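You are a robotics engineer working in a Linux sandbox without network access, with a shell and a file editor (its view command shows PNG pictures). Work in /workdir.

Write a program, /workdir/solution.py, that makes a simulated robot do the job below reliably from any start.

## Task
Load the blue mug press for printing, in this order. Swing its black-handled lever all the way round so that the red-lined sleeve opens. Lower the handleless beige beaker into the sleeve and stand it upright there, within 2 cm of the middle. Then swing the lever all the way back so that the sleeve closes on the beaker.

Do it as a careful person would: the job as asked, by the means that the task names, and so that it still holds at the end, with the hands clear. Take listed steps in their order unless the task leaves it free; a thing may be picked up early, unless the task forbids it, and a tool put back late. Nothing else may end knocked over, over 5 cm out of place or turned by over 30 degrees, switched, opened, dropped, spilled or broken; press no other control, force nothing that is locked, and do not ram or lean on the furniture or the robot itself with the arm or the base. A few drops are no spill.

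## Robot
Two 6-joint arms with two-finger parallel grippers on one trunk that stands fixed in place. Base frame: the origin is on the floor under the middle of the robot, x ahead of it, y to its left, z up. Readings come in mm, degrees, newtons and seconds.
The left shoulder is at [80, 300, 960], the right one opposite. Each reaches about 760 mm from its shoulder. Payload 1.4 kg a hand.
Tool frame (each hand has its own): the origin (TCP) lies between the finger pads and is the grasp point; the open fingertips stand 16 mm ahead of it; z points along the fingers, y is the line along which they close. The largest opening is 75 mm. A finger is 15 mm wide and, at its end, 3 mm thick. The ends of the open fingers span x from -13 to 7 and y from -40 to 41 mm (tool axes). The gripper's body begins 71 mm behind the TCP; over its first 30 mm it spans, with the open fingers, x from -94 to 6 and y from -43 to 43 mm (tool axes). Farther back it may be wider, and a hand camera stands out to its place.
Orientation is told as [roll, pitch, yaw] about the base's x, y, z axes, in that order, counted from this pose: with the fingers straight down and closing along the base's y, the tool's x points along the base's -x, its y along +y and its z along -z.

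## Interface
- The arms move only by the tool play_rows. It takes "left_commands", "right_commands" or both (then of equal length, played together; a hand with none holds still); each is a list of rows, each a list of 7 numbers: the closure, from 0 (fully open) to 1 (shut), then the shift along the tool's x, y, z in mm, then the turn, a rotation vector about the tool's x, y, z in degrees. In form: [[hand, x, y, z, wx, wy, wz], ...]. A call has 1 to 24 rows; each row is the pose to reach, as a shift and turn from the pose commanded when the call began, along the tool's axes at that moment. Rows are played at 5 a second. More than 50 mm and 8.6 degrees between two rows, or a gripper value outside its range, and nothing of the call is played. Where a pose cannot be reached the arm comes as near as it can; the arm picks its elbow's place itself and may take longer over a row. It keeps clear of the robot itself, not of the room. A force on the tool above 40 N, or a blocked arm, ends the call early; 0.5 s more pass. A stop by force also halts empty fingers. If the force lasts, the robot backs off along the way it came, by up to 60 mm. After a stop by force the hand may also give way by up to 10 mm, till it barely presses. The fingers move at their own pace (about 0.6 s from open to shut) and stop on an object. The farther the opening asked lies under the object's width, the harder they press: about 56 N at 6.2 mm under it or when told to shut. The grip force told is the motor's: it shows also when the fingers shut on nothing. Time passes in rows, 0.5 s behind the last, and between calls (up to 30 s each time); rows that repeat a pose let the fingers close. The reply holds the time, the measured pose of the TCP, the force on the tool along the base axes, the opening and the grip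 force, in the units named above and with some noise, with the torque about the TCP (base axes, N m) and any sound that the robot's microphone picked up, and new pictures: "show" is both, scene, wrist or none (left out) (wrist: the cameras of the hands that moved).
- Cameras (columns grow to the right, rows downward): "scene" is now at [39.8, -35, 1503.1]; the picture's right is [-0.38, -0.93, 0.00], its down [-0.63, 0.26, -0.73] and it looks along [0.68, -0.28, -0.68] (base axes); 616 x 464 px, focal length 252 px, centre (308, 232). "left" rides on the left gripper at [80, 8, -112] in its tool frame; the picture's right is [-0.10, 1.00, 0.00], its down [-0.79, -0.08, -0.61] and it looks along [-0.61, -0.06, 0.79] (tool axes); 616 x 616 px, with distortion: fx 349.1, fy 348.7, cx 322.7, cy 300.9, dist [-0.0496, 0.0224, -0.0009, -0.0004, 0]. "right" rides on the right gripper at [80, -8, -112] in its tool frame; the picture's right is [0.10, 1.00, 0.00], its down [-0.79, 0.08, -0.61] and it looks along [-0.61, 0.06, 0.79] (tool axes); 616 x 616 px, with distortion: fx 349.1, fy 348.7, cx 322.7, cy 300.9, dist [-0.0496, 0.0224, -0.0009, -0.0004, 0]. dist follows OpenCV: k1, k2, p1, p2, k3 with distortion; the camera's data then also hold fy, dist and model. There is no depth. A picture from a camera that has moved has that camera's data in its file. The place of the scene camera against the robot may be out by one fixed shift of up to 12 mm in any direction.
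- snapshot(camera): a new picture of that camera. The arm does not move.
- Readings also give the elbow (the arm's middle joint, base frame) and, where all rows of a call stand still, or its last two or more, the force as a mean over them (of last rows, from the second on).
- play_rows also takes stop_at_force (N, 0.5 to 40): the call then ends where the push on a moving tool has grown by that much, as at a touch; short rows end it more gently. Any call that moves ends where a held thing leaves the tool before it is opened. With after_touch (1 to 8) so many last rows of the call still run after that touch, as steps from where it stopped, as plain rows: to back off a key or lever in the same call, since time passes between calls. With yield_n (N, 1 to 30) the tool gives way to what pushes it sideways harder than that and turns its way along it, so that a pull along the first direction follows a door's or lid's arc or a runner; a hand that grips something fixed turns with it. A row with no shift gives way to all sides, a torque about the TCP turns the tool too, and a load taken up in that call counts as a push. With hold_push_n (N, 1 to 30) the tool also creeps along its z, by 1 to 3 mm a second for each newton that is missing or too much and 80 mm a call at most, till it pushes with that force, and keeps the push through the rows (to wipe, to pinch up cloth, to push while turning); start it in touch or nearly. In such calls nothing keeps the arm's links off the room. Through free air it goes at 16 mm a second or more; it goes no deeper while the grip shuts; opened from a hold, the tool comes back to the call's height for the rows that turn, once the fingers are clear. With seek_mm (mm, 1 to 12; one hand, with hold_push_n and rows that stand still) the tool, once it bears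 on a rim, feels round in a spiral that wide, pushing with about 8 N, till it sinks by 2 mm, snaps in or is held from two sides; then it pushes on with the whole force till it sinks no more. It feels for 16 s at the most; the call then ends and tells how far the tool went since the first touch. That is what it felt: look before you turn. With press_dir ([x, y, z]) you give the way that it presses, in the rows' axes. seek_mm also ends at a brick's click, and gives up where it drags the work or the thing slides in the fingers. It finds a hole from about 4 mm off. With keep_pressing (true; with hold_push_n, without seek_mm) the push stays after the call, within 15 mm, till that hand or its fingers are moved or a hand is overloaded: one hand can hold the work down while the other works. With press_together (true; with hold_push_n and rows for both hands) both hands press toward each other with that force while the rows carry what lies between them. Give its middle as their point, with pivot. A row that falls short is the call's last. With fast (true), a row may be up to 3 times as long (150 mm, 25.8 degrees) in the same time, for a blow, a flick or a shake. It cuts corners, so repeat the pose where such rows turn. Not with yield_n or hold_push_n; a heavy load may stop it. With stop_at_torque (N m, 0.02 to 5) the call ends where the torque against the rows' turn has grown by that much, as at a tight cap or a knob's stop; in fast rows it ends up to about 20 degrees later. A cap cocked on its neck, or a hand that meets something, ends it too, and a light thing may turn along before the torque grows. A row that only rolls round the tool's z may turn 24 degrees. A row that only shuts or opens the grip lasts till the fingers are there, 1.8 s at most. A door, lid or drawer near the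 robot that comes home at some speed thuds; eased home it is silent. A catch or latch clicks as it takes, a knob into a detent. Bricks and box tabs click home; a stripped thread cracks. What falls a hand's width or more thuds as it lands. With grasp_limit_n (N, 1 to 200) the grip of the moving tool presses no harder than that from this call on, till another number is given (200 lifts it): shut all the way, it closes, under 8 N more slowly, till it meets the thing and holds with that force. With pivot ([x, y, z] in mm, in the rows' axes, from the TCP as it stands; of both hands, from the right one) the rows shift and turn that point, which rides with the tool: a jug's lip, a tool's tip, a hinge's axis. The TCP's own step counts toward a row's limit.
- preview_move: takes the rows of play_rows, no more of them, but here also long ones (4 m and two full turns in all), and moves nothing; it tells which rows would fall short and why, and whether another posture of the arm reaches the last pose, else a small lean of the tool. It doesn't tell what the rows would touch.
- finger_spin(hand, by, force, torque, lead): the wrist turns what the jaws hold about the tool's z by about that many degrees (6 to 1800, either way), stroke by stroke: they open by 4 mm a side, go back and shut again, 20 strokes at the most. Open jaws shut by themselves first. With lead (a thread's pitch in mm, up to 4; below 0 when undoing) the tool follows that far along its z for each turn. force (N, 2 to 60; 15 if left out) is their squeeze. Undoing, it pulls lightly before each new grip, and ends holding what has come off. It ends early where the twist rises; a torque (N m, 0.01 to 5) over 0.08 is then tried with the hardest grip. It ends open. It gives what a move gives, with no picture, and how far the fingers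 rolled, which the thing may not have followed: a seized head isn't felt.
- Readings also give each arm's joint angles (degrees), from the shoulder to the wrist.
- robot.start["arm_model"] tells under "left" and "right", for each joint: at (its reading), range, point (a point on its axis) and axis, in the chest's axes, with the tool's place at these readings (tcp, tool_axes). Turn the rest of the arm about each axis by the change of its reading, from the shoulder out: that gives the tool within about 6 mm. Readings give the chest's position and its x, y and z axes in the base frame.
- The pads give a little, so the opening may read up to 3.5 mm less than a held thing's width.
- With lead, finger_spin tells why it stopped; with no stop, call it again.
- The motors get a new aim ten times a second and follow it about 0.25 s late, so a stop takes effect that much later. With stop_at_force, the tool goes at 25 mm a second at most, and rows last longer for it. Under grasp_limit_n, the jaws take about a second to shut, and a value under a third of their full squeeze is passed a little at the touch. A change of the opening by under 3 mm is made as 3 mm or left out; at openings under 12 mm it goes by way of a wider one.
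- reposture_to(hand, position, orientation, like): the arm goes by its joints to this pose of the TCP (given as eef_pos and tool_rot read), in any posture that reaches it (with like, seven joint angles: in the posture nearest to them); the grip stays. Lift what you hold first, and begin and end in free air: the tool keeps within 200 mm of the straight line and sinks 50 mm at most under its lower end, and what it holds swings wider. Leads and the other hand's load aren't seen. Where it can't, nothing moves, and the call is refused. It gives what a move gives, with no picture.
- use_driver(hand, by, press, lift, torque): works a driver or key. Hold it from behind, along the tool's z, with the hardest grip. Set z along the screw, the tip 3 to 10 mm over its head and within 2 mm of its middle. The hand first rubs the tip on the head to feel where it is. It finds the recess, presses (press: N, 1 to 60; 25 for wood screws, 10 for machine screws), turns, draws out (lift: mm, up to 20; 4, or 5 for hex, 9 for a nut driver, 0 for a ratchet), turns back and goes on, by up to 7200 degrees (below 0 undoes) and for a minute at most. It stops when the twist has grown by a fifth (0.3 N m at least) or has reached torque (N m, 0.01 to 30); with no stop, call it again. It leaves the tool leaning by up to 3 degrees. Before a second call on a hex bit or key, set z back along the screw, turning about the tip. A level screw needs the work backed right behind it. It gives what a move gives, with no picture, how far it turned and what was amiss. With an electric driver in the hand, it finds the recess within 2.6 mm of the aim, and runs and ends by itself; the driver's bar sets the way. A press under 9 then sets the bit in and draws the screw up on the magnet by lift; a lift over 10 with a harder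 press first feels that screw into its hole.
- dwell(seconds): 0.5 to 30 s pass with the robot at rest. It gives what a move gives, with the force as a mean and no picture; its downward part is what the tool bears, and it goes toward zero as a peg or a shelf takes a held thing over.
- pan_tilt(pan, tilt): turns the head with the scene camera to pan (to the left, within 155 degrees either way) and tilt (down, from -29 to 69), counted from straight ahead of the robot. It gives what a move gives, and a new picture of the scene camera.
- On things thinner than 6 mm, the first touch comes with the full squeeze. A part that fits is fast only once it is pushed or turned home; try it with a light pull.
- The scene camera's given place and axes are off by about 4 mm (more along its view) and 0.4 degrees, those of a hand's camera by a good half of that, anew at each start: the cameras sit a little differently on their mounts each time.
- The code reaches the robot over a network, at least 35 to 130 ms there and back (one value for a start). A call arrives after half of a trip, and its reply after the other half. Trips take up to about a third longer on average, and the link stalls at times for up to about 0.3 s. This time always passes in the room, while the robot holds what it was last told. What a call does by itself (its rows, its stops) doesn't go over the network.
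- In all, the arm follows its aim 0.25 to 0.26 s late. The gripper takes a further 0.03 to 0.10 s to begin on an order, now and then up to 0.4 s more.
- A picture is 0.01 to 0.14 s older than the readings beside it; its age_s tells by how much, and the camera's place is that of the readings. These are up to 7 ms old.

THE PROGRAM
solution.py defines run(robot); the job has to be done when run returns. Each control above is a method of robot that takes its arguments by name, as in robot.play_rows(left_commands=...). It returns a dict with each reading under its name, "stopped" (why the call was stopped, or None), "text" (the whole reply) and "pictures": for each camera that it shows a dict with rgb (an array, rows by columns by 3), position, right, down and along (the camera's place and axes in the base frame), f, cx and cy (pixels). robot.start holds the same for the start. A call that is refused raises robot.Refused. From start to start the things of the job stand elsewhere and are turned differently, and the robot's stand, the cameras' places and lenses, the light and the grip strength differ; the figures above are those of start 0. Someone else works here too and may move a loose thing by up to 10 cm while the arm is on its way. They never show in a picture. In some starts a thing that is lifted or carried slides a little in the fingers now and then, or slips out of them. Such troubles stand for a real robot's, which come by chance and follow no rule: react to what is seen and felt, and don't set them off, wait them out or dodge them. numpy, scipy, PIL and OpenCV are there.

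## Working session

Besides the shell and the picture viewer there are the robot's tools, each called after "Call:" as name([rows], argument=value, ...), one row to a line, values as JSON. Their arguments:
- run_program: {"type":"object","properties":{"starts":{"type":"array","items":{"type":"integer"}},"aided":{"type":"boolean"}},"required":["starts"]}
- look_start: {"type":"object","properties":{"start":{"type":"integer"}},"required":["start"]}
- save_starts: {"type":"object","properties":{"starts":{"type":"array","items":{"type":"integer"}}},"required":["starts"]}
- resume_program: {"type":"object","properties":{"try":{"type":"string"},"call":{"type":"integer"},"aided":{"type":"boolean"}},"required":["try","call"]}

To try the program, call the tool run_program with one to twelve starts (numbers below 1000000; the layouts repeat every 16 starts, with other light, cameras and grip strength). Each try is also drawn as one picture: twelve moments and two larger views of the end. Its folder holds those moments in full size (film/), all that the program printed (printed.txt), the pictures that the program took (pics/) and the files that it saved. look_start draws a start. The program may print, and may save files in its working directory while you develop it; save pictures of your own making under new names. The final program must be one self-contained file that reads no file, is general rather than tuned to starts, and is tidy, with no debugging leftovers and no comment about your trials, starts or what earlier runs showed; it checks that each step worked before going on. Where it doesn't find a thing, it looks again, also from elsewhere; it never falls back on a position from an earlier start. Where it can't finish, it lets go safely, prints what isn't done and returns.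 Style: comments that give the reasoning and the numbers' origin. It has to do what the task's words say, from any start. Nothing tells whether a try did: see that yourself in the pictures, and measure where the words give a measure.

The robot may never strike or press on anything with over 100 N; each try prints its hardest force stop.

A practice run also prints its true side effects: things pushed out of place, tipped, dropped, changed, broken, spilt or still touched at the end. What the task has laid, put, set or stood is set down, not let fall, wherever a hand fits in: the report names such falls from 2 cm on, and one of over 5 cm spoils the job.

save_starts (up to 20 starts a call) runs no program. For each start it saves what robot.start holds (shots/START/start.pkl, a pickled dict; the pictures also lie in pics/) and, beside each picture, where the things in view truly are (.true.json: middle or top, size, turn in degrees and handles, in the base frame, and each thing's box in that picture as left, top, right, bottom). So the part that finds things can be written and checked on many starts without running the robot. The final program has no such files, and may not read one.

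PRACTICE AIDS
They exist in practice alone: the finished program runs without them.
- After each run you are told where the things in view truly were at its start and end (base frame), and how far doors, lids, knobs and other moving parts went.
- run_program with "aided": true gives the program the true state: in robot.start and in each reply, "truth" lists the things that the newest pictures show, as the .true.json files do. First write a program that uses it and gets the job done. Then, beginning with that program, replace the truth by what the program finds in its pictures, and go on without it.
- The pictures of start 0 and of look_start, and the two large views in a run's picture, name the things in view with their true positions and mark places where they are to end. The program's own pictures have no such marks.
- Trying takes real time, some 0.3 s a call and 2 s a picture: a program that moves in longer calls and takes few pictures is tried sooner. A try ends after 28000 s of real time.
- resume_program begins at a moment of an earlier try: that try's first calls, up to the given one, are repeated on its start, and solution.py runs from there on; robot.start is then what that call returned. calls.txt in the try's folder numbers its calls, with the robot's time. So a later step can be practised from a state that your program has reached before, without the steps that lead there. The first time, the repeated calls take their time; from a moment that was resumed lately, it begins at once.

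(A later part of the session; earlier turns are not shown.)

```bash
cd /workdir/dev; wc -l p*.py; cat p1_base.py p2_shapes.py
```

```text
   65 p1_base.py
   73 p2_shapes.py
  220 p3_fit.py
  118 p4_find.py
  247 p5_arm.py
  354 p6_job.py
   18 p9_debug.py
 1095 total
from collections import namedtuple

import cv2
import numpy as np
from scipy.ndimage import map_coordinates
from scipy.spatial.transform import Rotation

# ---------------------------------------------------------------------------
# Poses: 4 x 4 matrices, in mm and degrees
# ---------------------------------------------------------------------------

inv = np.linalg.inv
norm = np.linalg.norm
FINGERS_DOWN = np.diag([-1.0, 1.0, -1.0])  # tool axes at roll = pitch = yaw = 0


def turn(rotvec):
    return cv2.Rodrigues(np.radians(np.asarray(rotvec, float)))[0]


def turn_vector(rotation):
    return Rotation.from_matrix(rotation).as_rotvec(degrees=True)


def pose(rotation=np.eye(3), place=(0, 0, 0)):
    result = np.eye(4)
    result[:3, :3], result[:3, 3] = rotation, place
    return result


def apply(frame, points):
    return np.asarray(points, float) @ frame[:3, :3].T + frame[:3, 3]


def nudged(frame, change):
    """The frame turned about its own origin by change[:3], then shifted by change[3:]."""
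    return pose(turn(change[:3]) @ frame[:3, :3], frame[:3, 3] + change[3:])


def shifted(frame, shift):
    return pose(frame[:3, :3], frame[:3, 3] + shift)


def change_between(first, second):
    """The change that nudges the first frame into the second."""
    return np.r_[turn_vector(second[:3, :3] @ first[:3, :3].T), second[:3, 3] - first[:3, 3]]


def heading(azimuth):
    return np.array([np.cos(np.radians(azimuth)), np.sin(np.radians(azimuth)), 0.0])


def hand_axes(azimuth, tilt):
    """Fingers raised by tilt from straight down toward the azimuth, closing level."""
    return turn([0, 0, azimuth]) @ turn([0, -tilt, 0]) @ FINGERS_DOWN


def lean(frame):
    """Angle between the frame's z and the vertical."""
    return np.degrees(np.arccos(np.clip(frame[2, 2], -1, 1)))


def spread(*sigmas):
    return np.diag(np.square(np.array(sigmas, float)))


# ---------------------------------------------------------------------------
# Shapes.  Each part is convex and given as a cloud of surface points, so that
# its outline in a picture is the hull of their projections.  The dimensions
# were measured by fitting these shapes to close pictures from many sides.
#
# The press frame, in which the whole job is planned, has its origin on the
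# bench under the middle of the sleeve, x toward the press's back and z up.
# ---------------------------------------------------------------------------

CRADLE_Z = 24.0              # the sleeve's floor is the top of the base plate
SLEEVE_TOP = 112.0
PIVOT = np.array([-8.0, 64.0, 0.0])        # upright axis of lever and jaw
HANDLE_SHUT = np.array([-98.5, -22.5, 0.0])
HANDLE_RADIUS = 12.0
LEVER_TRAVEL = 58.0          # clockwise, seen from above, from shut to open

BEAKER_HEIGHT = 106.0
BEAKER_RADIUS = 39.0         # at the rim: too wide for the 75 mm gripper
BEAKER_WALL = 4.0


def rounded_box(low, high, radius):
    steps = np.radians(np.linspace(0, 90, 7))
    octant = np.array([[np.cos(a) * np.cos(b), np.sin(a) * np.cos(b), np.sin(b)]
                       for a in steps for b in steps])
    middle, half = np.add(high, low) / 2, np.subtract(high, low) / 2 - radius
    return np.vstack([middle + (2 * np.array(corner) - 1) * (half + radius * octant)
                      for corner in np.ndindex(2, 2, 2)])


def turned_part(axis, profile, arc=(0, 360)):
    """Solid of revolution about an upright axis, from (height, radius) pairs."""
    ring = np.array([heading(a) for a in range(*arc, 6)])
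    return np.vstack([np.add(axis, (0, 0, z)) + r * ring for z, r in profile])


def lever_pose(opened):
    """Pose of the lever in the press frame, opened by so many degrees."""
    rotation = turn([0, 0, -opened])
    return pose(rotation, PIVOT - rotation @ PIVOT)


def placed(frame, parts, colours=True):
    return [(apply(frame, points), colour if colours else None) for points, colour in parts]


# A part is (points, colour); parts whose colour is None only hide others.
SLEEVE_WALL = [(z, r) for z in (CRADLE_Z, SLEEVE_TOP) for r in (44, 54)]
PRESS = [
    (rounded_box((-85, -110, 3.3), (155, 110, CRADLE_Z), 7), "blue"),
    (rounded_box((80.5, -100, CRADLE_Z), (155.5, 100, 160), 7), "blue"),
    (np.array([[80.3, y, z] for y in (-15, 75.2) for z in (125, 150.5)]), "dark"),  # display
    (turned_part((0, 0, 0), SLEEVE_WALL, (-52, 84)), None),             # the sleeve's fixed half
    (turned_part(PIVOT, [(CRADLE_Z, 8), (118, 17), (125, 17)]), None),  # post and cam
]
# The sleeve's front half, the jaw, swings with the lever; the two halves make
# one circle when the lever is 14 degrees short of shut.
LEVER = [
    (turned_part(HANDLE_SHUT, [(49, 10), (51, 11.8), (129, 11.8), (131, 10)]), "dark"),
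    (apply(lever_pose(-14), turned_part((0, 0, 0), SLEEVE_WALL, (100, 230))), None),
]
BEAKER = [(turned_part((0, 0, 0), [(0, 27), (27, 35.5), (BEAKER_HEIGHT, 38.7)]), "beige")]


def hand_parts(opening):
    """Fingers, body and camera of a gripper in tool axes, as things that hide the view."""
    blade = np.array([[6, 0, 16], [6, 3, 16], [-5, 0, 16], [-5, 3, 16], [-60, 0, -38],
                      [6, 0, -60], [6, 31, -60], [-70, 0, -60], [-70, 31, -60]], float)
    fingers = [(blade + [0, opening / 2, 0]) * [1, side, 1] for side in (-1, 1)]
    body = rounded_box((-94, -45, -100), (8, 45, -58), 1)
    return [(points, None) for points in fingers + [body]]
```

```bash
cd /workdir/dev; cat p3_fit.py p4_find.py
```

```text
# ---------------------------------------------------------------------------
# Fitting outlines to pictures
# ---------------------------------------------------------------------------

class Picture:
    """One camera picture with its lens, and colour maps in which each kind of part is high."""

    def __init__(self, data):
        self.data = data
        self.stated_pose = pose(
            Rotation.from_matrix(np.c_[data["right"], data["down"], data["along"]]).as_matrix(),
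            data["position"])
        self.rgb = cv2.GaussianBlur(data["rgb"].astype(np.float32), (0, 0), 0.7)
        self.size = np.array(self.rgb.shape[1::-1])
        self.cover = []  # clouds, in camera axes, of what stands in the way
        red, green, blue = np.moveaxis(cv2.GaussianBlur(self.rgb, (0, 0), 0.7) + 4, 2, 0)
        # Logs of colour ratios hardly change with shade, and a colour cast only
        # offsets them.  The weight 0.42 makes wood, wall and white china alike,
        # and leaves the beaker about 0.08 above them all.
        self.warmth = np.log(green / blue)
        self.pink = np.log(red / green) - 0.42 * self.warmth
        brightest = self.rgb.max(axis=2)
        self.blue = np.clip((self.rgb[..., 2] - self.rgb[..., 0]) / (brightest + 20), -0.2, 0.4)
        # The maps are scaled so that a good edge is a step of about 1.  Seen at a
        # glancing angle the blue paint turns grey, but stays darker than the room.
        self.maps = {
            "blue": self.blue - 0.7 * np.log(self.rgb[..., 0] + 40),
            "dark": -1.4 * np.log(brightest + 20),
        }
        self.brightness = brightest

    def learn_beige(self, pixels):
        """Make the map for the beaker from its colour, in this light, at these pixels."""
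        pink, warmth, bright = (np.median(look_up(image, pixels))
                                for image in (self.pink, self.warmth, self.brightness))
        unlike = np.sqrt(np.square((self.pink - pink) / 0.065) + np.square((self.warmth - warmth) / 0.22)
                         + np.square(np.maximum(0.5 - self.brightness / bright, 0) / 0.15))
        self.maps["beige"] = 1 - np.clip(unlike, 0.2, 1.2)

    def project(self, points):
        data = self.data
        x, y = np.moveaxis(points[..., :2] / np.maximum(points[..., 2:], 10), -1, 0)
        if "dist" in data:
            k1, k2, p1, p2 = data["dist"][:4]
            r2 = np.minimum(x * x + y * y, 3.0)  # the lens model only holds inside the picture
            gain = 1 + k1 * r2 + k2 * r2 * r2
            x, y = (x * gain + 2 * p1 * x * y + p2 * (r2 + 2 * x * x),
                    y * gain + p1 * (r2 + 2 * y * y) + 2 * p2 * x * y)
        return np.stack([data["f"] * x + data["cx"], data.get("fy", data["f"]) * y + data["cy"]], -1)

    def ray(self, pixel):
        """Direction of a pixel in camera axes, without the lens's slight distortion."""
        return np.r_[(np.subtract(pixel, (self.data["cx"], self.data["cy"]))) / self.data["f"], 1]


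def look_up(image, pixels):
    return map_coordinates(image, [pixels[..., 1], pixels[..., 0]], order=1, mode="nearest")


def hull_of(points):
    """Corners of a cloud's outline (camera axes), counter-clockwise in x, y."""
    flat = points[:, :2] / np.maximum(points[:, 2:], 10)
    order = cv2.convexHull((1000 * flat).astype(np.float32), returnPoints=False).ravel()
    return points[order], flat[order]


def outward(tangents):
    return np.stack([tangents[:, 1], -tangents[:, 0]], 1) / (norm(tangents, axis=1)[:, None] + 1e-12)


class Outline:
    """Evenly spaced points on the visible outline of some parts, seen from a camera pose."""

    def __init__(self, picture, camera, parts, count=170):
        clouds = placed(inv(camera), parts) + [(points, None) for points in picture.cover]
        clouds = [(points, colour) for points, colour in clouds if points[:, 2].mean() > 20]
        hulls = [hull_of(points) for points, _ in clouds]
        sides = [np.roll(flat, -1, 0) - flat for _, flat in hulls]
        focal = picture.data["f"]
        total = sum(norm(side, axis=1).sum() for side, cloud in zip(sides, clouds) if cloud[1])
        spacing = np.clip(total / count, 2 / focal, 10 / focal)
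        found = [(np.zeros((0, 3)), np.zeros((0, 3)), np.zeros(0, "U8"))]
        for index, (_, colour) in enumerate(clouds):
            if colour is None:
                continue
            corners = hulls[index][0]
            way = np.r_[0, np.cumsum(norm(sides[index], axis=1))]
            at = np.arange(spacing / 2, min(way[-1], 12), spacing)
            side = np.searchsorted(way, at) - 1
            along = np.roll(corners, -1, 0)[side] - corners[side]
            points = corners[side] + along * ((at - way[side]) / np.diff(way)[side])[:, None]
            flat = points[:, :2] / np.maximum(points[:, 2:], 10)
            free = points[:, 2] > 20
            for other, (cloud, other_colour) in enumerate(clouds):
                # Hidden by what stands in front, and invisible against its own
                # colour.  A blue part can't hide the dark parts that it carries.
                if other == index or other_colour == "blue" != colour:
                    continue
                outside = ((flat[:, None] - hulls[other][1]) * outward(sides[other])).sum(2).max(1)
                in_front = norm(cloud.mean(0)) < norm(points, axis=1)
                free &= (outside * focal > 3) | ~(in_front | (other_colour == colour))
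            found.append((points[free], along[free], np.full(free.sum(), colour)))
        points, along, colours = (np.concatenate(column) for column in zip(*found))
        pixels = picture.project(points)
        inside = np.all((pixels > 3) & (pixels < picture.size - 4), axis=1)
        points, along = points[inside], along[inside]
        self.picture, self.colours, self.pixels = picture, colours[inside], pixels[inside]
        self.normals = outward(picture.project(points + along / norm(along, axis=1)[:, None]) - self.pixels)
        self.points = apply(camera, points)

    def pixels_from(self, camera):
        return self.picture.project(apply(inv(camera), self.points))

    def profiles(self, image, offsets, which=slice(None)):
        """The image across the outline, outward, averaged over 5 pixels along it."""
        normals = self.normals[which][:, None]
        across = self.pixels[which][:, None] + normals * offsets[:, None]
        along = normals[..., ::-1] * [1, -1]
        return sum(look_up(image, across + k * along) for k in (-1.7, 0, 1.7)) / 3

    def edges(self, reach):
        """How far outward the true edge lies from each point (NaN where there is none)."""
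        offsets = np.arange(-reach - 2, reach + 2.01, 0.5)
        step = np.zeros((len(self.pixels), len(offsets) - 6))
        for colour in set(self.colours):
            which = self.colours == colour
            profile = self.profiles(self.picture.maps[colour], offsets, which)
            step[which] = profile[:, :-6] - profile[:, 6:]  # the drop over 3 pixels
        offsets = offsets[3:-3]
        # The maps say which edge is the right one, but they are not linear in
        # the light; the steepest change of plain colour there says where it is.
        best = (np.minimum(step, 0.5) * (1 - 0.3 * np.abs(offsets) / reach) + 0.1 * step).argmax(1)
        rows = np.arange(len(best))
        fine = np.arange(-reach - 1, reach + 1.01, 0.5)
        colour = np.stack([self.profiles(self.picture.rgb[..., c], fine) for c in range(3)], -1)
        slope = colour[:, 2:] - colour[:, :-2]
        slope = norm(slope - 0.6 * slope.mean(2, keepdims=True), axis=2)  # shading counts less
        peak = np.where(np.abs(offsets - offsets[best][:, None]) <= 1.5, slope, 0).argmax(1)
        peak = np.clip(peak, 1, len(offsets) - 2)
        before, top, after = (slope[rows, peak + k] for k in (-1, 0, 1))
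        between = 0.25 * (after - before) / np.maximum(2 * top - before - after, 1e-3)
        good = (step[rows, best] > 0.25) & (top >= before) & (top >= after)
        return np.where(good, offsets[peak] + between, np.nan)


def slopes_of(function, x):
    """The function's value at x and its derivatives, on a last axis."""
    value = function(x)
    return value, np.stack([(function(x + 0.01 * unit) - value) / 0.01 for unit in np.eye(len(x))], -1)


class Fit:
    """Numbers x that bring the outline of some parts onto the edges of a picture.

    camera_at(x) is the camera's pose in the parts' frame; mean and covariance
    are what is known of x beforehand.  Afterwards `seen` counts the outline
    points that should be visible, `agree` those that lie on an edge, and
    `information` is the picture's share of the inverse covariance of x.
    """

    def __init__(self, picture, parts, camera_at, mean, covariance):
        self.picture, self.parts, self.camera_at = picture, parts, camera_at
        self.mean, self.covariance = np.asarray(mean, float), covariance
        tries = [self.refine(x) for x in self.candidates()]
        self.agree, self.seen, self.x, self.information = max(tries, key=lambda t: t[0] - 0.3 * t[1])
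        self.share = self.agree / max(self.seen, 1)

    def candidates(self):
        """Starting points: the best of many draws from the prior, on blurred maps."""
        outline = Outline(self.picture, self.camera_at(self.mean), self.parts, 90)
        if len(outline.pixels) < 8:
            return [self.mean]
        _, slopes = slopes_of(lambda x: outline.pixels_from(self.camera_at(x)), self.mean)
        root = np.linalg.cholesky(self.covariance)
        doubt = np.sqrt(np.mean(np.square(slopes @ root).sum(2)))  # in pixels
        if doubt < 2:
            return [self.mean]
        width = np.clip(doubt / 6, 1.5, 4)
        maps = {c: cv2.GaussianBlur(self.picture.maps[c], (0, 0), width) for c in set(outline.colours)}

        def score(draws):
            pixels = outline.pixels + np.einsum("pij,dj->dpi", slopes @ root, draws)
            total = -0.1 * np.square(draws).sum(1)
            for colour, image in maps.items():
                which = outline.colours == colour
                across = width * outline.normals[which]
                drop = look_up(image, pixels[:, which] - across) - look_up(image, pixels[:, which] + across)
                total += np.clip(drop, -0.2, 0.7).sum(1)
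            return total

        random = np.random.default_rng(0)
        draws = 1.3 * random.standard_normal((3000, len(self.mean)))
        for scatter in (0.4, 0.2):
            best = draws[np.argsort(-score(draws))[:20]]
            draws = np.repeat(best, 50, 0) + scatter * random.standard_normal((1000, len(self.mean)))
        return [self.mean + root @ draw for draw in draws[np.argsort(-score(draws))[:3]]] + [self.mean]

    def refine(self, x):
        prior = inv(self.covariance)
        for reach in (10, 7, 4, 3, 2, 2):
            reach = min(reach, 5) if "dist" not in self.picture.data else reach
            outline = Outline(self.picture, self.camera_at(x), self.parts)
            offsets = outline.edges(reach) if len(outline.pixels) else np.zeros(0)
            found = ~np.isnan(offsets)

            def miss(x):
                moved = outline.pixels_from(self.camera_at(x)) - outline.pixels
                return ((moved * outline.normals).sum(1) - offsets)[found]

            for _ in range(3):
                error, slopes = slopes_of(miss, x)
                # Wrong edges lose their weight; neighbours err alike, so each
                # counts as good to 1.5 pixels although they scatter by 0.3.
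                weight = 1 / (1 + np.square(error / (0.35 * reach))) / 1.5 ** 2
                information = slopes.T @ (weight[:, None] * slopes)
                x = x - np.linalg.solve(information + prior,
                                        slopes.T @ (weight * error) + prior @ (x - self.mean))
        return int((np.abs(miss(x)) < 1.2).sum()), len(offsets), x, information


# ---------------------------------------------------------------------------
# Finding the press, its lever and the beaker
# ---------------------------------------------------------------------------

def find_press(picture):
    """Pose of the press in the base frame from a head picture, or None."""
    mask = cv2.morphologyEx((picture.blue > 0.2).astype(np.uint8), cv2.MORPH_CLOSE, np.ones((5, 5)))
    _, _, stats, middles = cv2.connectedComponentsWithStats(mask)
    camera = picture.stated_pose
    fits = []
    for blob in np.argsort(-stats[1:, cv2.CC_STAT_AREA])[:3] + 1:
        ray = camera[:3, :3] @ picture.ray(middles[blob])
        if stats[blob, cv2.CC_STAT_AREA] < 500 or ray[2] > -0.2:
            continue
        for yaw in (0, -25, 25):
            # First guess: the blue's middle lies 50 mm over a bench of the usual
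            # 900 mm.  The press's size in the picture then gives the real height.
            middle = camera[:3, 3] + ray * (950 - camera[2, 3]) / ray[2]
            guess = pose(turn([0, 0, yaw]), middle - 50 * heading(yaw) - [0, 0, 50])
            sight = ray / norm(ray)
            doubt = spread(0.3, 0.3, 8, 12, 12, 12)
            doubt[3:, 3:] += 50 ** 2 * np.outer(sight, sight)
            fit = Fit(picture, PRESS + LEVER[1:], lambda x: inv(nudged(guess, x)) @ camera, np.zeros(6), doubt)
            if fit.agree >= 50 and fit.share > 0.6:
                fits.append((fit.agree - 0.3 * fit.seen, nudged(guess, fit.x)))
    return max(fits, key=lambda f: f[0])[1] if fits else None


def find_lever(picture, camera, around=LEVER_TRAVEL / 2, doubt=25.0, hiding=()):
    """How many degrees the lever stands open, or None if its handle isn't seen."""
    def camera_at(x):
        return inv(lever_pose(x[0])) @ camera

    fits = []
    for start in np.arange(around - 1.4 * doubt, around + 1.4 * doubt + 0.1, min(doubt, 7)):
        parts = LEVER + placed(inv(lever_pose(start)), PRESS[3:] + list(hiding), colours=False)
        fits.append(Fit(picture, parts, camera_at, [start], spread(3)))
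    fit = max(fits, key=lambda f: f.agree - 0.3 * f.seen)
    return fit.x[0] if fit.agree >= 12 and fit.share > 0.55 else None


def beaker_candidates(picture, camera):
    """Places on the bench where a pinkish beaker would fit the picture, the likeliest first."""
    x, y = np.mgrid[-320:200:6.0, -560:560:6.0]
    feet = np.stack([x.ravel(), y.ravel(), 0 * x.ravel()], 1)
    feet = feet[(np.abs(feet[:, 1]) > 130) | (feet[:, 0] < -105)]  # not where the press stands
    ahead = (feet - camera[:3, 3]) * [1, 1, 0]
    ahead /= norm(ahead, axis=1)[:, None]
    side, up = np.cross(ahead, [0, 0, 1]), np.array([0, 0, 1.0])

    def pixels(spots):  # (to the side, away from the camera, up), in mm from each foot
        return picture.project(apply(inv(camera), np.stack(
            [feet + s * side + a * ahead + z * up for s, a, z in spots], 1)))

    inner = pixels([(s * r, 0, z) for s in (-1, 0, 1) for z, r in ((15, 20), (45, 27), (75, 28), (100, 28))]
                   + [(0, 24, 106), (0, -16, 4)])
    outer = pixels([(s * r, 0, z) for s in (-1, 1) for z, r in ((10, 43), (45, 49), (75, 50), (100, 51))]
                   + [(0, 56, 106), (0, -46, 0)])
    lit = np.where(picture.brightness > 0.25 * np.percentile(picture.brightness, 80), picture.pink, -1)
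    within, around = look_up(lit, inner), look_up(lit, outer)
    level = np.median(within, axis=1)[:, None]
    # Pinker than its surroundings, even within, and neither the red of the
    # machines nor the orange of the floor (0.25 or more over the picture's middle).
    score = (np.clip(level - around, -0.03, 0.06).mean(1)
             - np.minimum(np.abs(within - level), 0.1).mean(1))
    usual = np.median(picture.pink)
    score[(level[:, 0] > usual + 0.2) | (level[:, 0] < usual - 0.05)] = -1
    score[~np.all((inner > 0) & (inner < picture.size), axis=(1, 2))] = -1
    places = []
    while len(places) < 4 and score.max() > 0.015:
        places.append(feet[score.argmax()])
        score[norm(feet - places[-1], axis=1) < 50] = -1
    return places


def fit_beaker(picture, camera, guess, doubt, hiding=()):
    """The beaker's pose near a guess, with its covariance, or None if it isn't there.

    The five numbers fitted are its lean about x and y, and the shift of its rim.
    """
    rim = pose(place=(0, 0, BEAKER_HEIGHT))

    def beaker_at(x):
        return nudged(guess @ rim, np.r_[x[:2], 0, x[2:]]) @ inv(rim)

    # The colour is taken where the guess has the beaker's wall and nothing hides it.
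    wall = apply(inv(camera) @ guess, turned_part((0, 0, 0), [(z, 20) for z in range(25, 100, 10)])[::5])
    for cloud in picture.cover + [points for points, _ in placed(inv(camera), hiding)]:
        if 20 < cloud[:, 2].mean() and norm(cloud.mean(0)) < norm(wall.mean(0)) + 15 and len(wall):
            flat = hull_of(cloud)[1]
            offsets = (wall[:, :2] / np.maximum(wall[:, 2:], 10))[:, None] - flat
            clear = (offsets * outward(np.roll(flat, -1, 0) - flat)).sum(2).max(1) > 0
            wall = wall[clear] if clear.sum() >= 8 else wall
    pixels = picture.project(wall)
    pixels = pixels[np.all((pixels > 0) & (pixels < picture.size), axis=1) & (wall[:, 2] > 20)]
    if len(pixels) < 8:
        return None
    if np.median(look_up(picture.pink, pixels)) < np.median(picture.pink) + 0.03:
        print("      not pink", round(float(np.median(look_up(picture.pink, pixels)) - np.median(picture.pink)), 3))
        return None  # the white mug has much the same outline
    picture.learn_beige(pixels)
    fit = Fit(picture, BEAKER + placed(inv(guess), hiding, colours=False),
              lambda x: inv(beaker_at(x)) @ camera, np.zeros(5), doubt)
    fit.pose = beaker_at(fit.x)
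    fit.doubt = inv(fit.information + inv(doubt))
    DEBUG.append(fit)
    return fit if fit.agree >= 20 and fit.share > 0.55 else None


def find_beaker(picture, camera):
    """Pose of the beaker standing somewhere on the bench, or None."""
    fits = [fit_beaker(picture, camera, pose(place=foot), spread(0.3, 0.3, 6, 6, 2), PRESS)
            for foot in beaker_candidates(picture, camera)]
    fits = [fit for fit in fits if fit]
    return max(fits, key=lambda f: f.share).pose if fits else None

DEBUG = []
```

```bash
cd /workdir/dev; cat p5_arm.py
```

```text
# ---------------------------------------------------------------------------
# The arms
# ---------------------------------------------------------------------------

class Trouble(Exception):
    """A step that didn't work, and can't be made to."""


Measurement = namedtuple("Measurement", "joints terms error noise")
SCATTER = spread(0.15, 0.15, 0.15, 0.6, 0.6, 0.6)  # of the hand's error, from picture to picture


class Arm:
    """One arm, moved to true poses in the press frame.

    The hand truly lies some degrees and up to 2 cm from where the motors read
    it.  Every hand picture that shows the press measures that error, and a
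    Gaussian process carries the measurements over to other postures.
    """

    def __init__(self, job, name):
        self.job, self.name = job, name
        self.side = 1 if name == "left" else -1
        start = job.robot.start
        model = start["arm_model"][name]
        self.used = [i for i, (low, high) in enumerate(model["range"]) if low < high]
        chest = pose(np.array(start["chest axes"]).T, start["chest position"])
        self.rest, self.limits, axes, points = (
            np.array(model[key], float)[self.used] for key in ("at", "range", "axis", "point"))
        self.axes = (axes / norm(axes, axis=1)[:, None]) @ chest[:3, :3].T
        self.points = apply(chest, points)
        self.rest_tool = chest @ pose(
            Rotation.from_matrix(np.array(model["tool_axes"]).T).as_matrix(), model["tcp"])
        self.command = self.reading()
        self.closure = 0.0
        self.parked = False
        self.mount = inv(self.command) @ Picture(start["pictures"][name]).stated_pose
        self.loaded = False
        self.measured = []

    # Readings ---------------------------------------------------------------

    def read(self, what):
        return self.job.reply[f"{self.name}_{what}"]

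    def reading(self):
        rotation = Rotation.from_euler("xyz", self.read("tool_rot"), degrees=True).as_matrix()
        return pose(rotation @ FINGERS_DOWN, self.read("eef_pos"))

    def joints(self):
        return np.array(self.read("joint angles"), float)[self.used]

    # Kinematics -------------------------------------------------------------

    def chain(self, joints):
        """The tool's pose in the base frame, and its change per degree of each joint."""
        frame, axes, points = np.eye(4), [], []
        for axis, point, angle in zip(self.axes, self.points, joints - self.rest):
            axes.append(frame[:3, :3] @ axis)
            points.append(apply(frame, point))
            rotation = turn(axis * angle)
            frame = frame @ pose(rotation, point - rotation @ point)
        tool = frame @ self.rest_tool
        return tool, np.c_[axes, np.radians(np.cross(axes, tool[:3, 3] - points))].T

    def solve(self, target, spare=4.0):
        """Joints for a pose in the base frame, and whether they reach it with degrees to spare."""
        low, high = self.limits[:, 0] + spare, self.limits[:, 1] - spare
        low[2] += 3 * spare  # the elbow is straight at about 13 degrees
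        joints = self.rest + [0, 0, 0, -30, 0, 0]
        weights = np.array([3.5] * 3 + [1] * 3)  # a degree moves the wrist by 3.5 mm
        for _ in range(40):
            tool, slopes = self.chain(joints)
            miss, slopes = weights * change_between(tool, target), weights[:, None] * slopes
            if norm(miss) < 0.1:
                break
            step = np.linalg.solve(slopes.T @ slopes + 0.01 * np.eye(6), slopes.T @ miss)
            joints, before = np.clip(joints + step * min(1, 25 / np.abs(step).max()), low, high), joints
            if norm(joints - before) < 0.01:
                break
        return joints, norm(miss) < 0.5

    # Where the hand truly is ------------------------------------------------

    def error_terms(self, joints):
        """What one standard deviation of each steady cause adds to the error."""
        tool, slopes = self.chain(joints)
        zero = np.zeros((3, 3))
        return np.c_[slopes * [1, 1, 1, 1.5, 1.5, 4],    # joint zeros, the wrist's the worst
                     np.r_[zero, 10 * np.eye(3)],        # the head camera's placing of the press
                     np.r_[0.4 * np.eye(3), zero],
                     np.r_[zero, 4 * tool[:3, :3]],      # a shift in the hand
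                     self.loaded * np.diag([0.5, 0.5, 0.2, 1.5, 1.5, 4])]  # bending under the beaker

    def error(self, joints, measured=None):
        """Mean and covariance of the nudge from the read pose to the true one."""
        def kernel(a, b):
            apart = np.sum(np.square(a.joints - b.joints))
            return (a.terms @ b.terms.T
                    + np.exp(-apart / (2 * 40 ** 2)) * spread(0.4, 0.4, 0.4, 2, 2, 2)     # sag
                    + np.exp(-apart / (2 * 8 ** 2)) * spread(0.25, 0.25, 0.25, 1, 1, 1))  # play

        measured = self.measured if measured is None else measured
        here = Measurement(joints, self.error_terms(joints), None, None)
        mean, covariance = np.zeros(6), kernel(here, here)
        if measured:
            among = np.block([[kernel(a, b) + (a.noise if a is b else 0) for b in measured] for a in measured])
            across = np.hstack([kernel(here, b) for b in measured])
            gain = np.linalg.solve(among, across.T).T
            mean, covariance = gain @ np.concatenate([m.error for m in measured]), covariance - gain @ across.T
        return mean, covariance + SCATTER

    def tool(self):
        """The true pose of the tool in the press frame."""
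        return inv(self.job.press) @ nudged(self.reading(), self.error(self.joints())[0])

    def aim(self, target):
        """What the motors read when the tool truly is at a pose in the press frame."""
        wanted = motors = self.job.press @ target
        for _ in range(2):
            motors = nudged(wanted, -self.error(self.solve(motors)[0])[0])
        return motors

    def reaches(self, target):
        return self.solve(self.aim(target))[1]

    def bearing(self, place):
        """Azimuth of a place in the press frame, seen from this arm's shoulder."""
        way = place - apply(inv(self.job.press), self.points[0])
        return np.degrees(np.arctan2(way[1], way[0]))

    def look(self, parts):
        """A hand picture and its camera's pose in the press frame.

        Where enough of the parts (known, in the press frame) is in view, they
        correct that pose and what is known of the arm's error.
        """
        snap = self.job.robot.snapshot(camera=self.name)
        self.job.snap = snap
        picture = Picture(snap["pictures"][self.name])
        picture.cover = [points for points, _ in placed(inv(self.mount), hand_parts(self.read("grip_width")))]
        joints, reading = self.joints(), picture.stated_pose @ inv(self.mount)

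        def camera_at(error):
            return inv(self.job.press) @ nudged(reading, error) @ self.mount

        picture.camera, picture.located = camera_at(self.error(joints)[0]), False
        # If the press is in full view but not where earlier pictures put it, start afresh.
        for measured, least in ((self.measured, 22), ([], 60)):
            mean, covariance = self.error(joints, measured)
            fit = Fit(picture, parts, camera_at, mean, covariance)
            print(f"   look {self.name} {fit.agree}/{fit.seen} err", fit.x.round(1), "new", (fit.x - mean).round(1), "sd", np.sqrt(np.diag(covariance)).round(1), "AFRESH" * (least > 22))
            DEBUG.append(fit)
            if fit.agree >= least and fit.share > (0.6 if measured and fit.agree >= 45 else 0.72):
                noise = inv(fit.information + inv(spread(5, 5, 5, 30, 30, 30)))
                alone = fit.x + noise @ np.linalg.solve(covariance, fit.x - mean)  # the prior taken out again
                self.measured = measured + [Measurement(joints, self.error_terms(joints), alone, noise + SCATTER)]
                picture.camera, picture.located = camera_at(fit.x), True
            if picture.located or not measured or fit.seen < 70:
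                return picture
        return picture

    # Moving -----------------------------------------------------------------

    def play(self, poses, **options):
        """Command poses (base frame), one a row.  False if the robot stopped short."""
        self.parked = False
        for first in range(0, len(poses), 24):
            part = poses[first:first + 24]
            steps = [inv(self.command) @ target for target in part]
            rows = [[float(v) for v in (self.closure, *step[:3, 3], *turn_vector(step[:3, :3]))] for step in steps]
            reply = self.job.reply = self.job.robot.play_rows(**{f"{self.name}_commands": rows}, **options)
            self.command = part[-1]
            print("  ", self.name, "t", reply["t"], "n", len(rows), "at", self.tool()[:3, 3].round(1) if self.job.press is not None else "", "lag", change_between(self.command, self.reading()).round(1), "q", self.joints(), "dq", (self.solve(self.reading(), 0)[0] - self.solve(self.command, 0)[0]).round(1), "F", self.read("wrist_force"), self.read("moment"), "w", self.read("grip_width"), self.read("gripper_force"), reply["stopped"] or "", [(k, v) for k, v in reply.items() if "reach" in k or "sound" in k or "heard" in k] or "")
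            if reply["stopped"] or any("out of reach" in key for key in reply):
                self.command = self.reading()  # the robot has given up the rest of the command
                return False
        return True

    def ease(self, poses, rest, **options):
        """Play a way, which starts at the present command, with its last two rows spread over five.

        A hard stop throws the hand 2 cm across the joints' play, unseen by the
        motors, and it takes a second to sink back.
        """
        if len(poses) > 2:
            first, middle, last = poses[-3:]
            poses = poses[:-2] + [nudged(first, 0.75 * change_between(first, middle))] + [
                nudged(middle, share * change_between(middle, last)) for share in (0.3, 0.7, 0.9, 1)]
        return self.play(poses[1:] + poses[-1:] * rest, **options)

    def glide(self, goals, step=40.0, rest=1, **options):
        """Straight lines through poses in the base frame, step mm or 7 degrees a row at most."""
        poses = [self.command]
        for goal in goals:
            start, change = poses[-1], change_between(poses[-1], goal)
            count = int(max(norm(change[3:]) / step, norm(change[:3]) / min(7, step / 2))) + 1
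            poses += [nudged(start, change * (i + 1) / count) for i in range(count)]
        return self.ease(poses, rest, **options)

    def move(self, *targets, **options):
        return self.glide([self.aim(target) for target in targets], **options)

    def travel(self, motors):
        """A long way in free air.  Even turns of the joints stay in reach throughout."""
        start, end = self.solve(self.command, 0)[0], self.solve(motors)[0]
        for count in range(int(np.abs(end - start).max() / 8) + 1, 80):
            poses = [self.command] + [self.chain(start + (end - start) * (i + 1) / count)[0] for i in range(count)]
            changes = np.array([change_between(a, b) for a, b in zip(poses, poses[1:])])
            if norm(changes[:, 3:], axis=1).max() < 42 and norm(changes[:, :3], axis=1).max() < 7.5:
                break
        return self.ease(poses, 5)

    def shift(self, change, **options):
        """Move by a change in the base frame's axes, whatever the hand now lags behind."""
        return self.glide([nudged(self.command, change)], **options)

    def approach(self, target, gains, within=2.5, step=8.0):
        """Move by these shares of what the readings say is still to go.

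        Friction and a load leave the hand up to 2 cm off its command, and not
        always to the same side, so shares under 1 keep it from overshooting.
        It pushes with about 1 N for each mm that it is held back, so the
        command goes no more than 28 mm past the target.
        """
        motors = self.aim(target)
        for gain in gains:
            miss = change_between(self.reading(), motors)
            if norm(miss[3:]) < within and norm(miss[:3]) < 0.6 * within:
                break
            lag = change_between(self.reading(), self.command)
            lag *= min(1, 28 / (norm(lag[3:]) + 0.1), 6 / (norm(lag[:3]) + 0.1))
            if not self.glide([nudged(nudged(self.reading(), gain * miss), lag)], step=step):
                return False
        return True

    def set_opening(self, opening):
        """The opening (mm) that the fingers go to with the next rows."""
        self.loaded = False
        self.closure = 1 - opening / 75

    def grip(self, opening, **options):
        self.set_opening(opening)
        self.play([self.command] * 4, **options)
        return self.read("grip_width")
```

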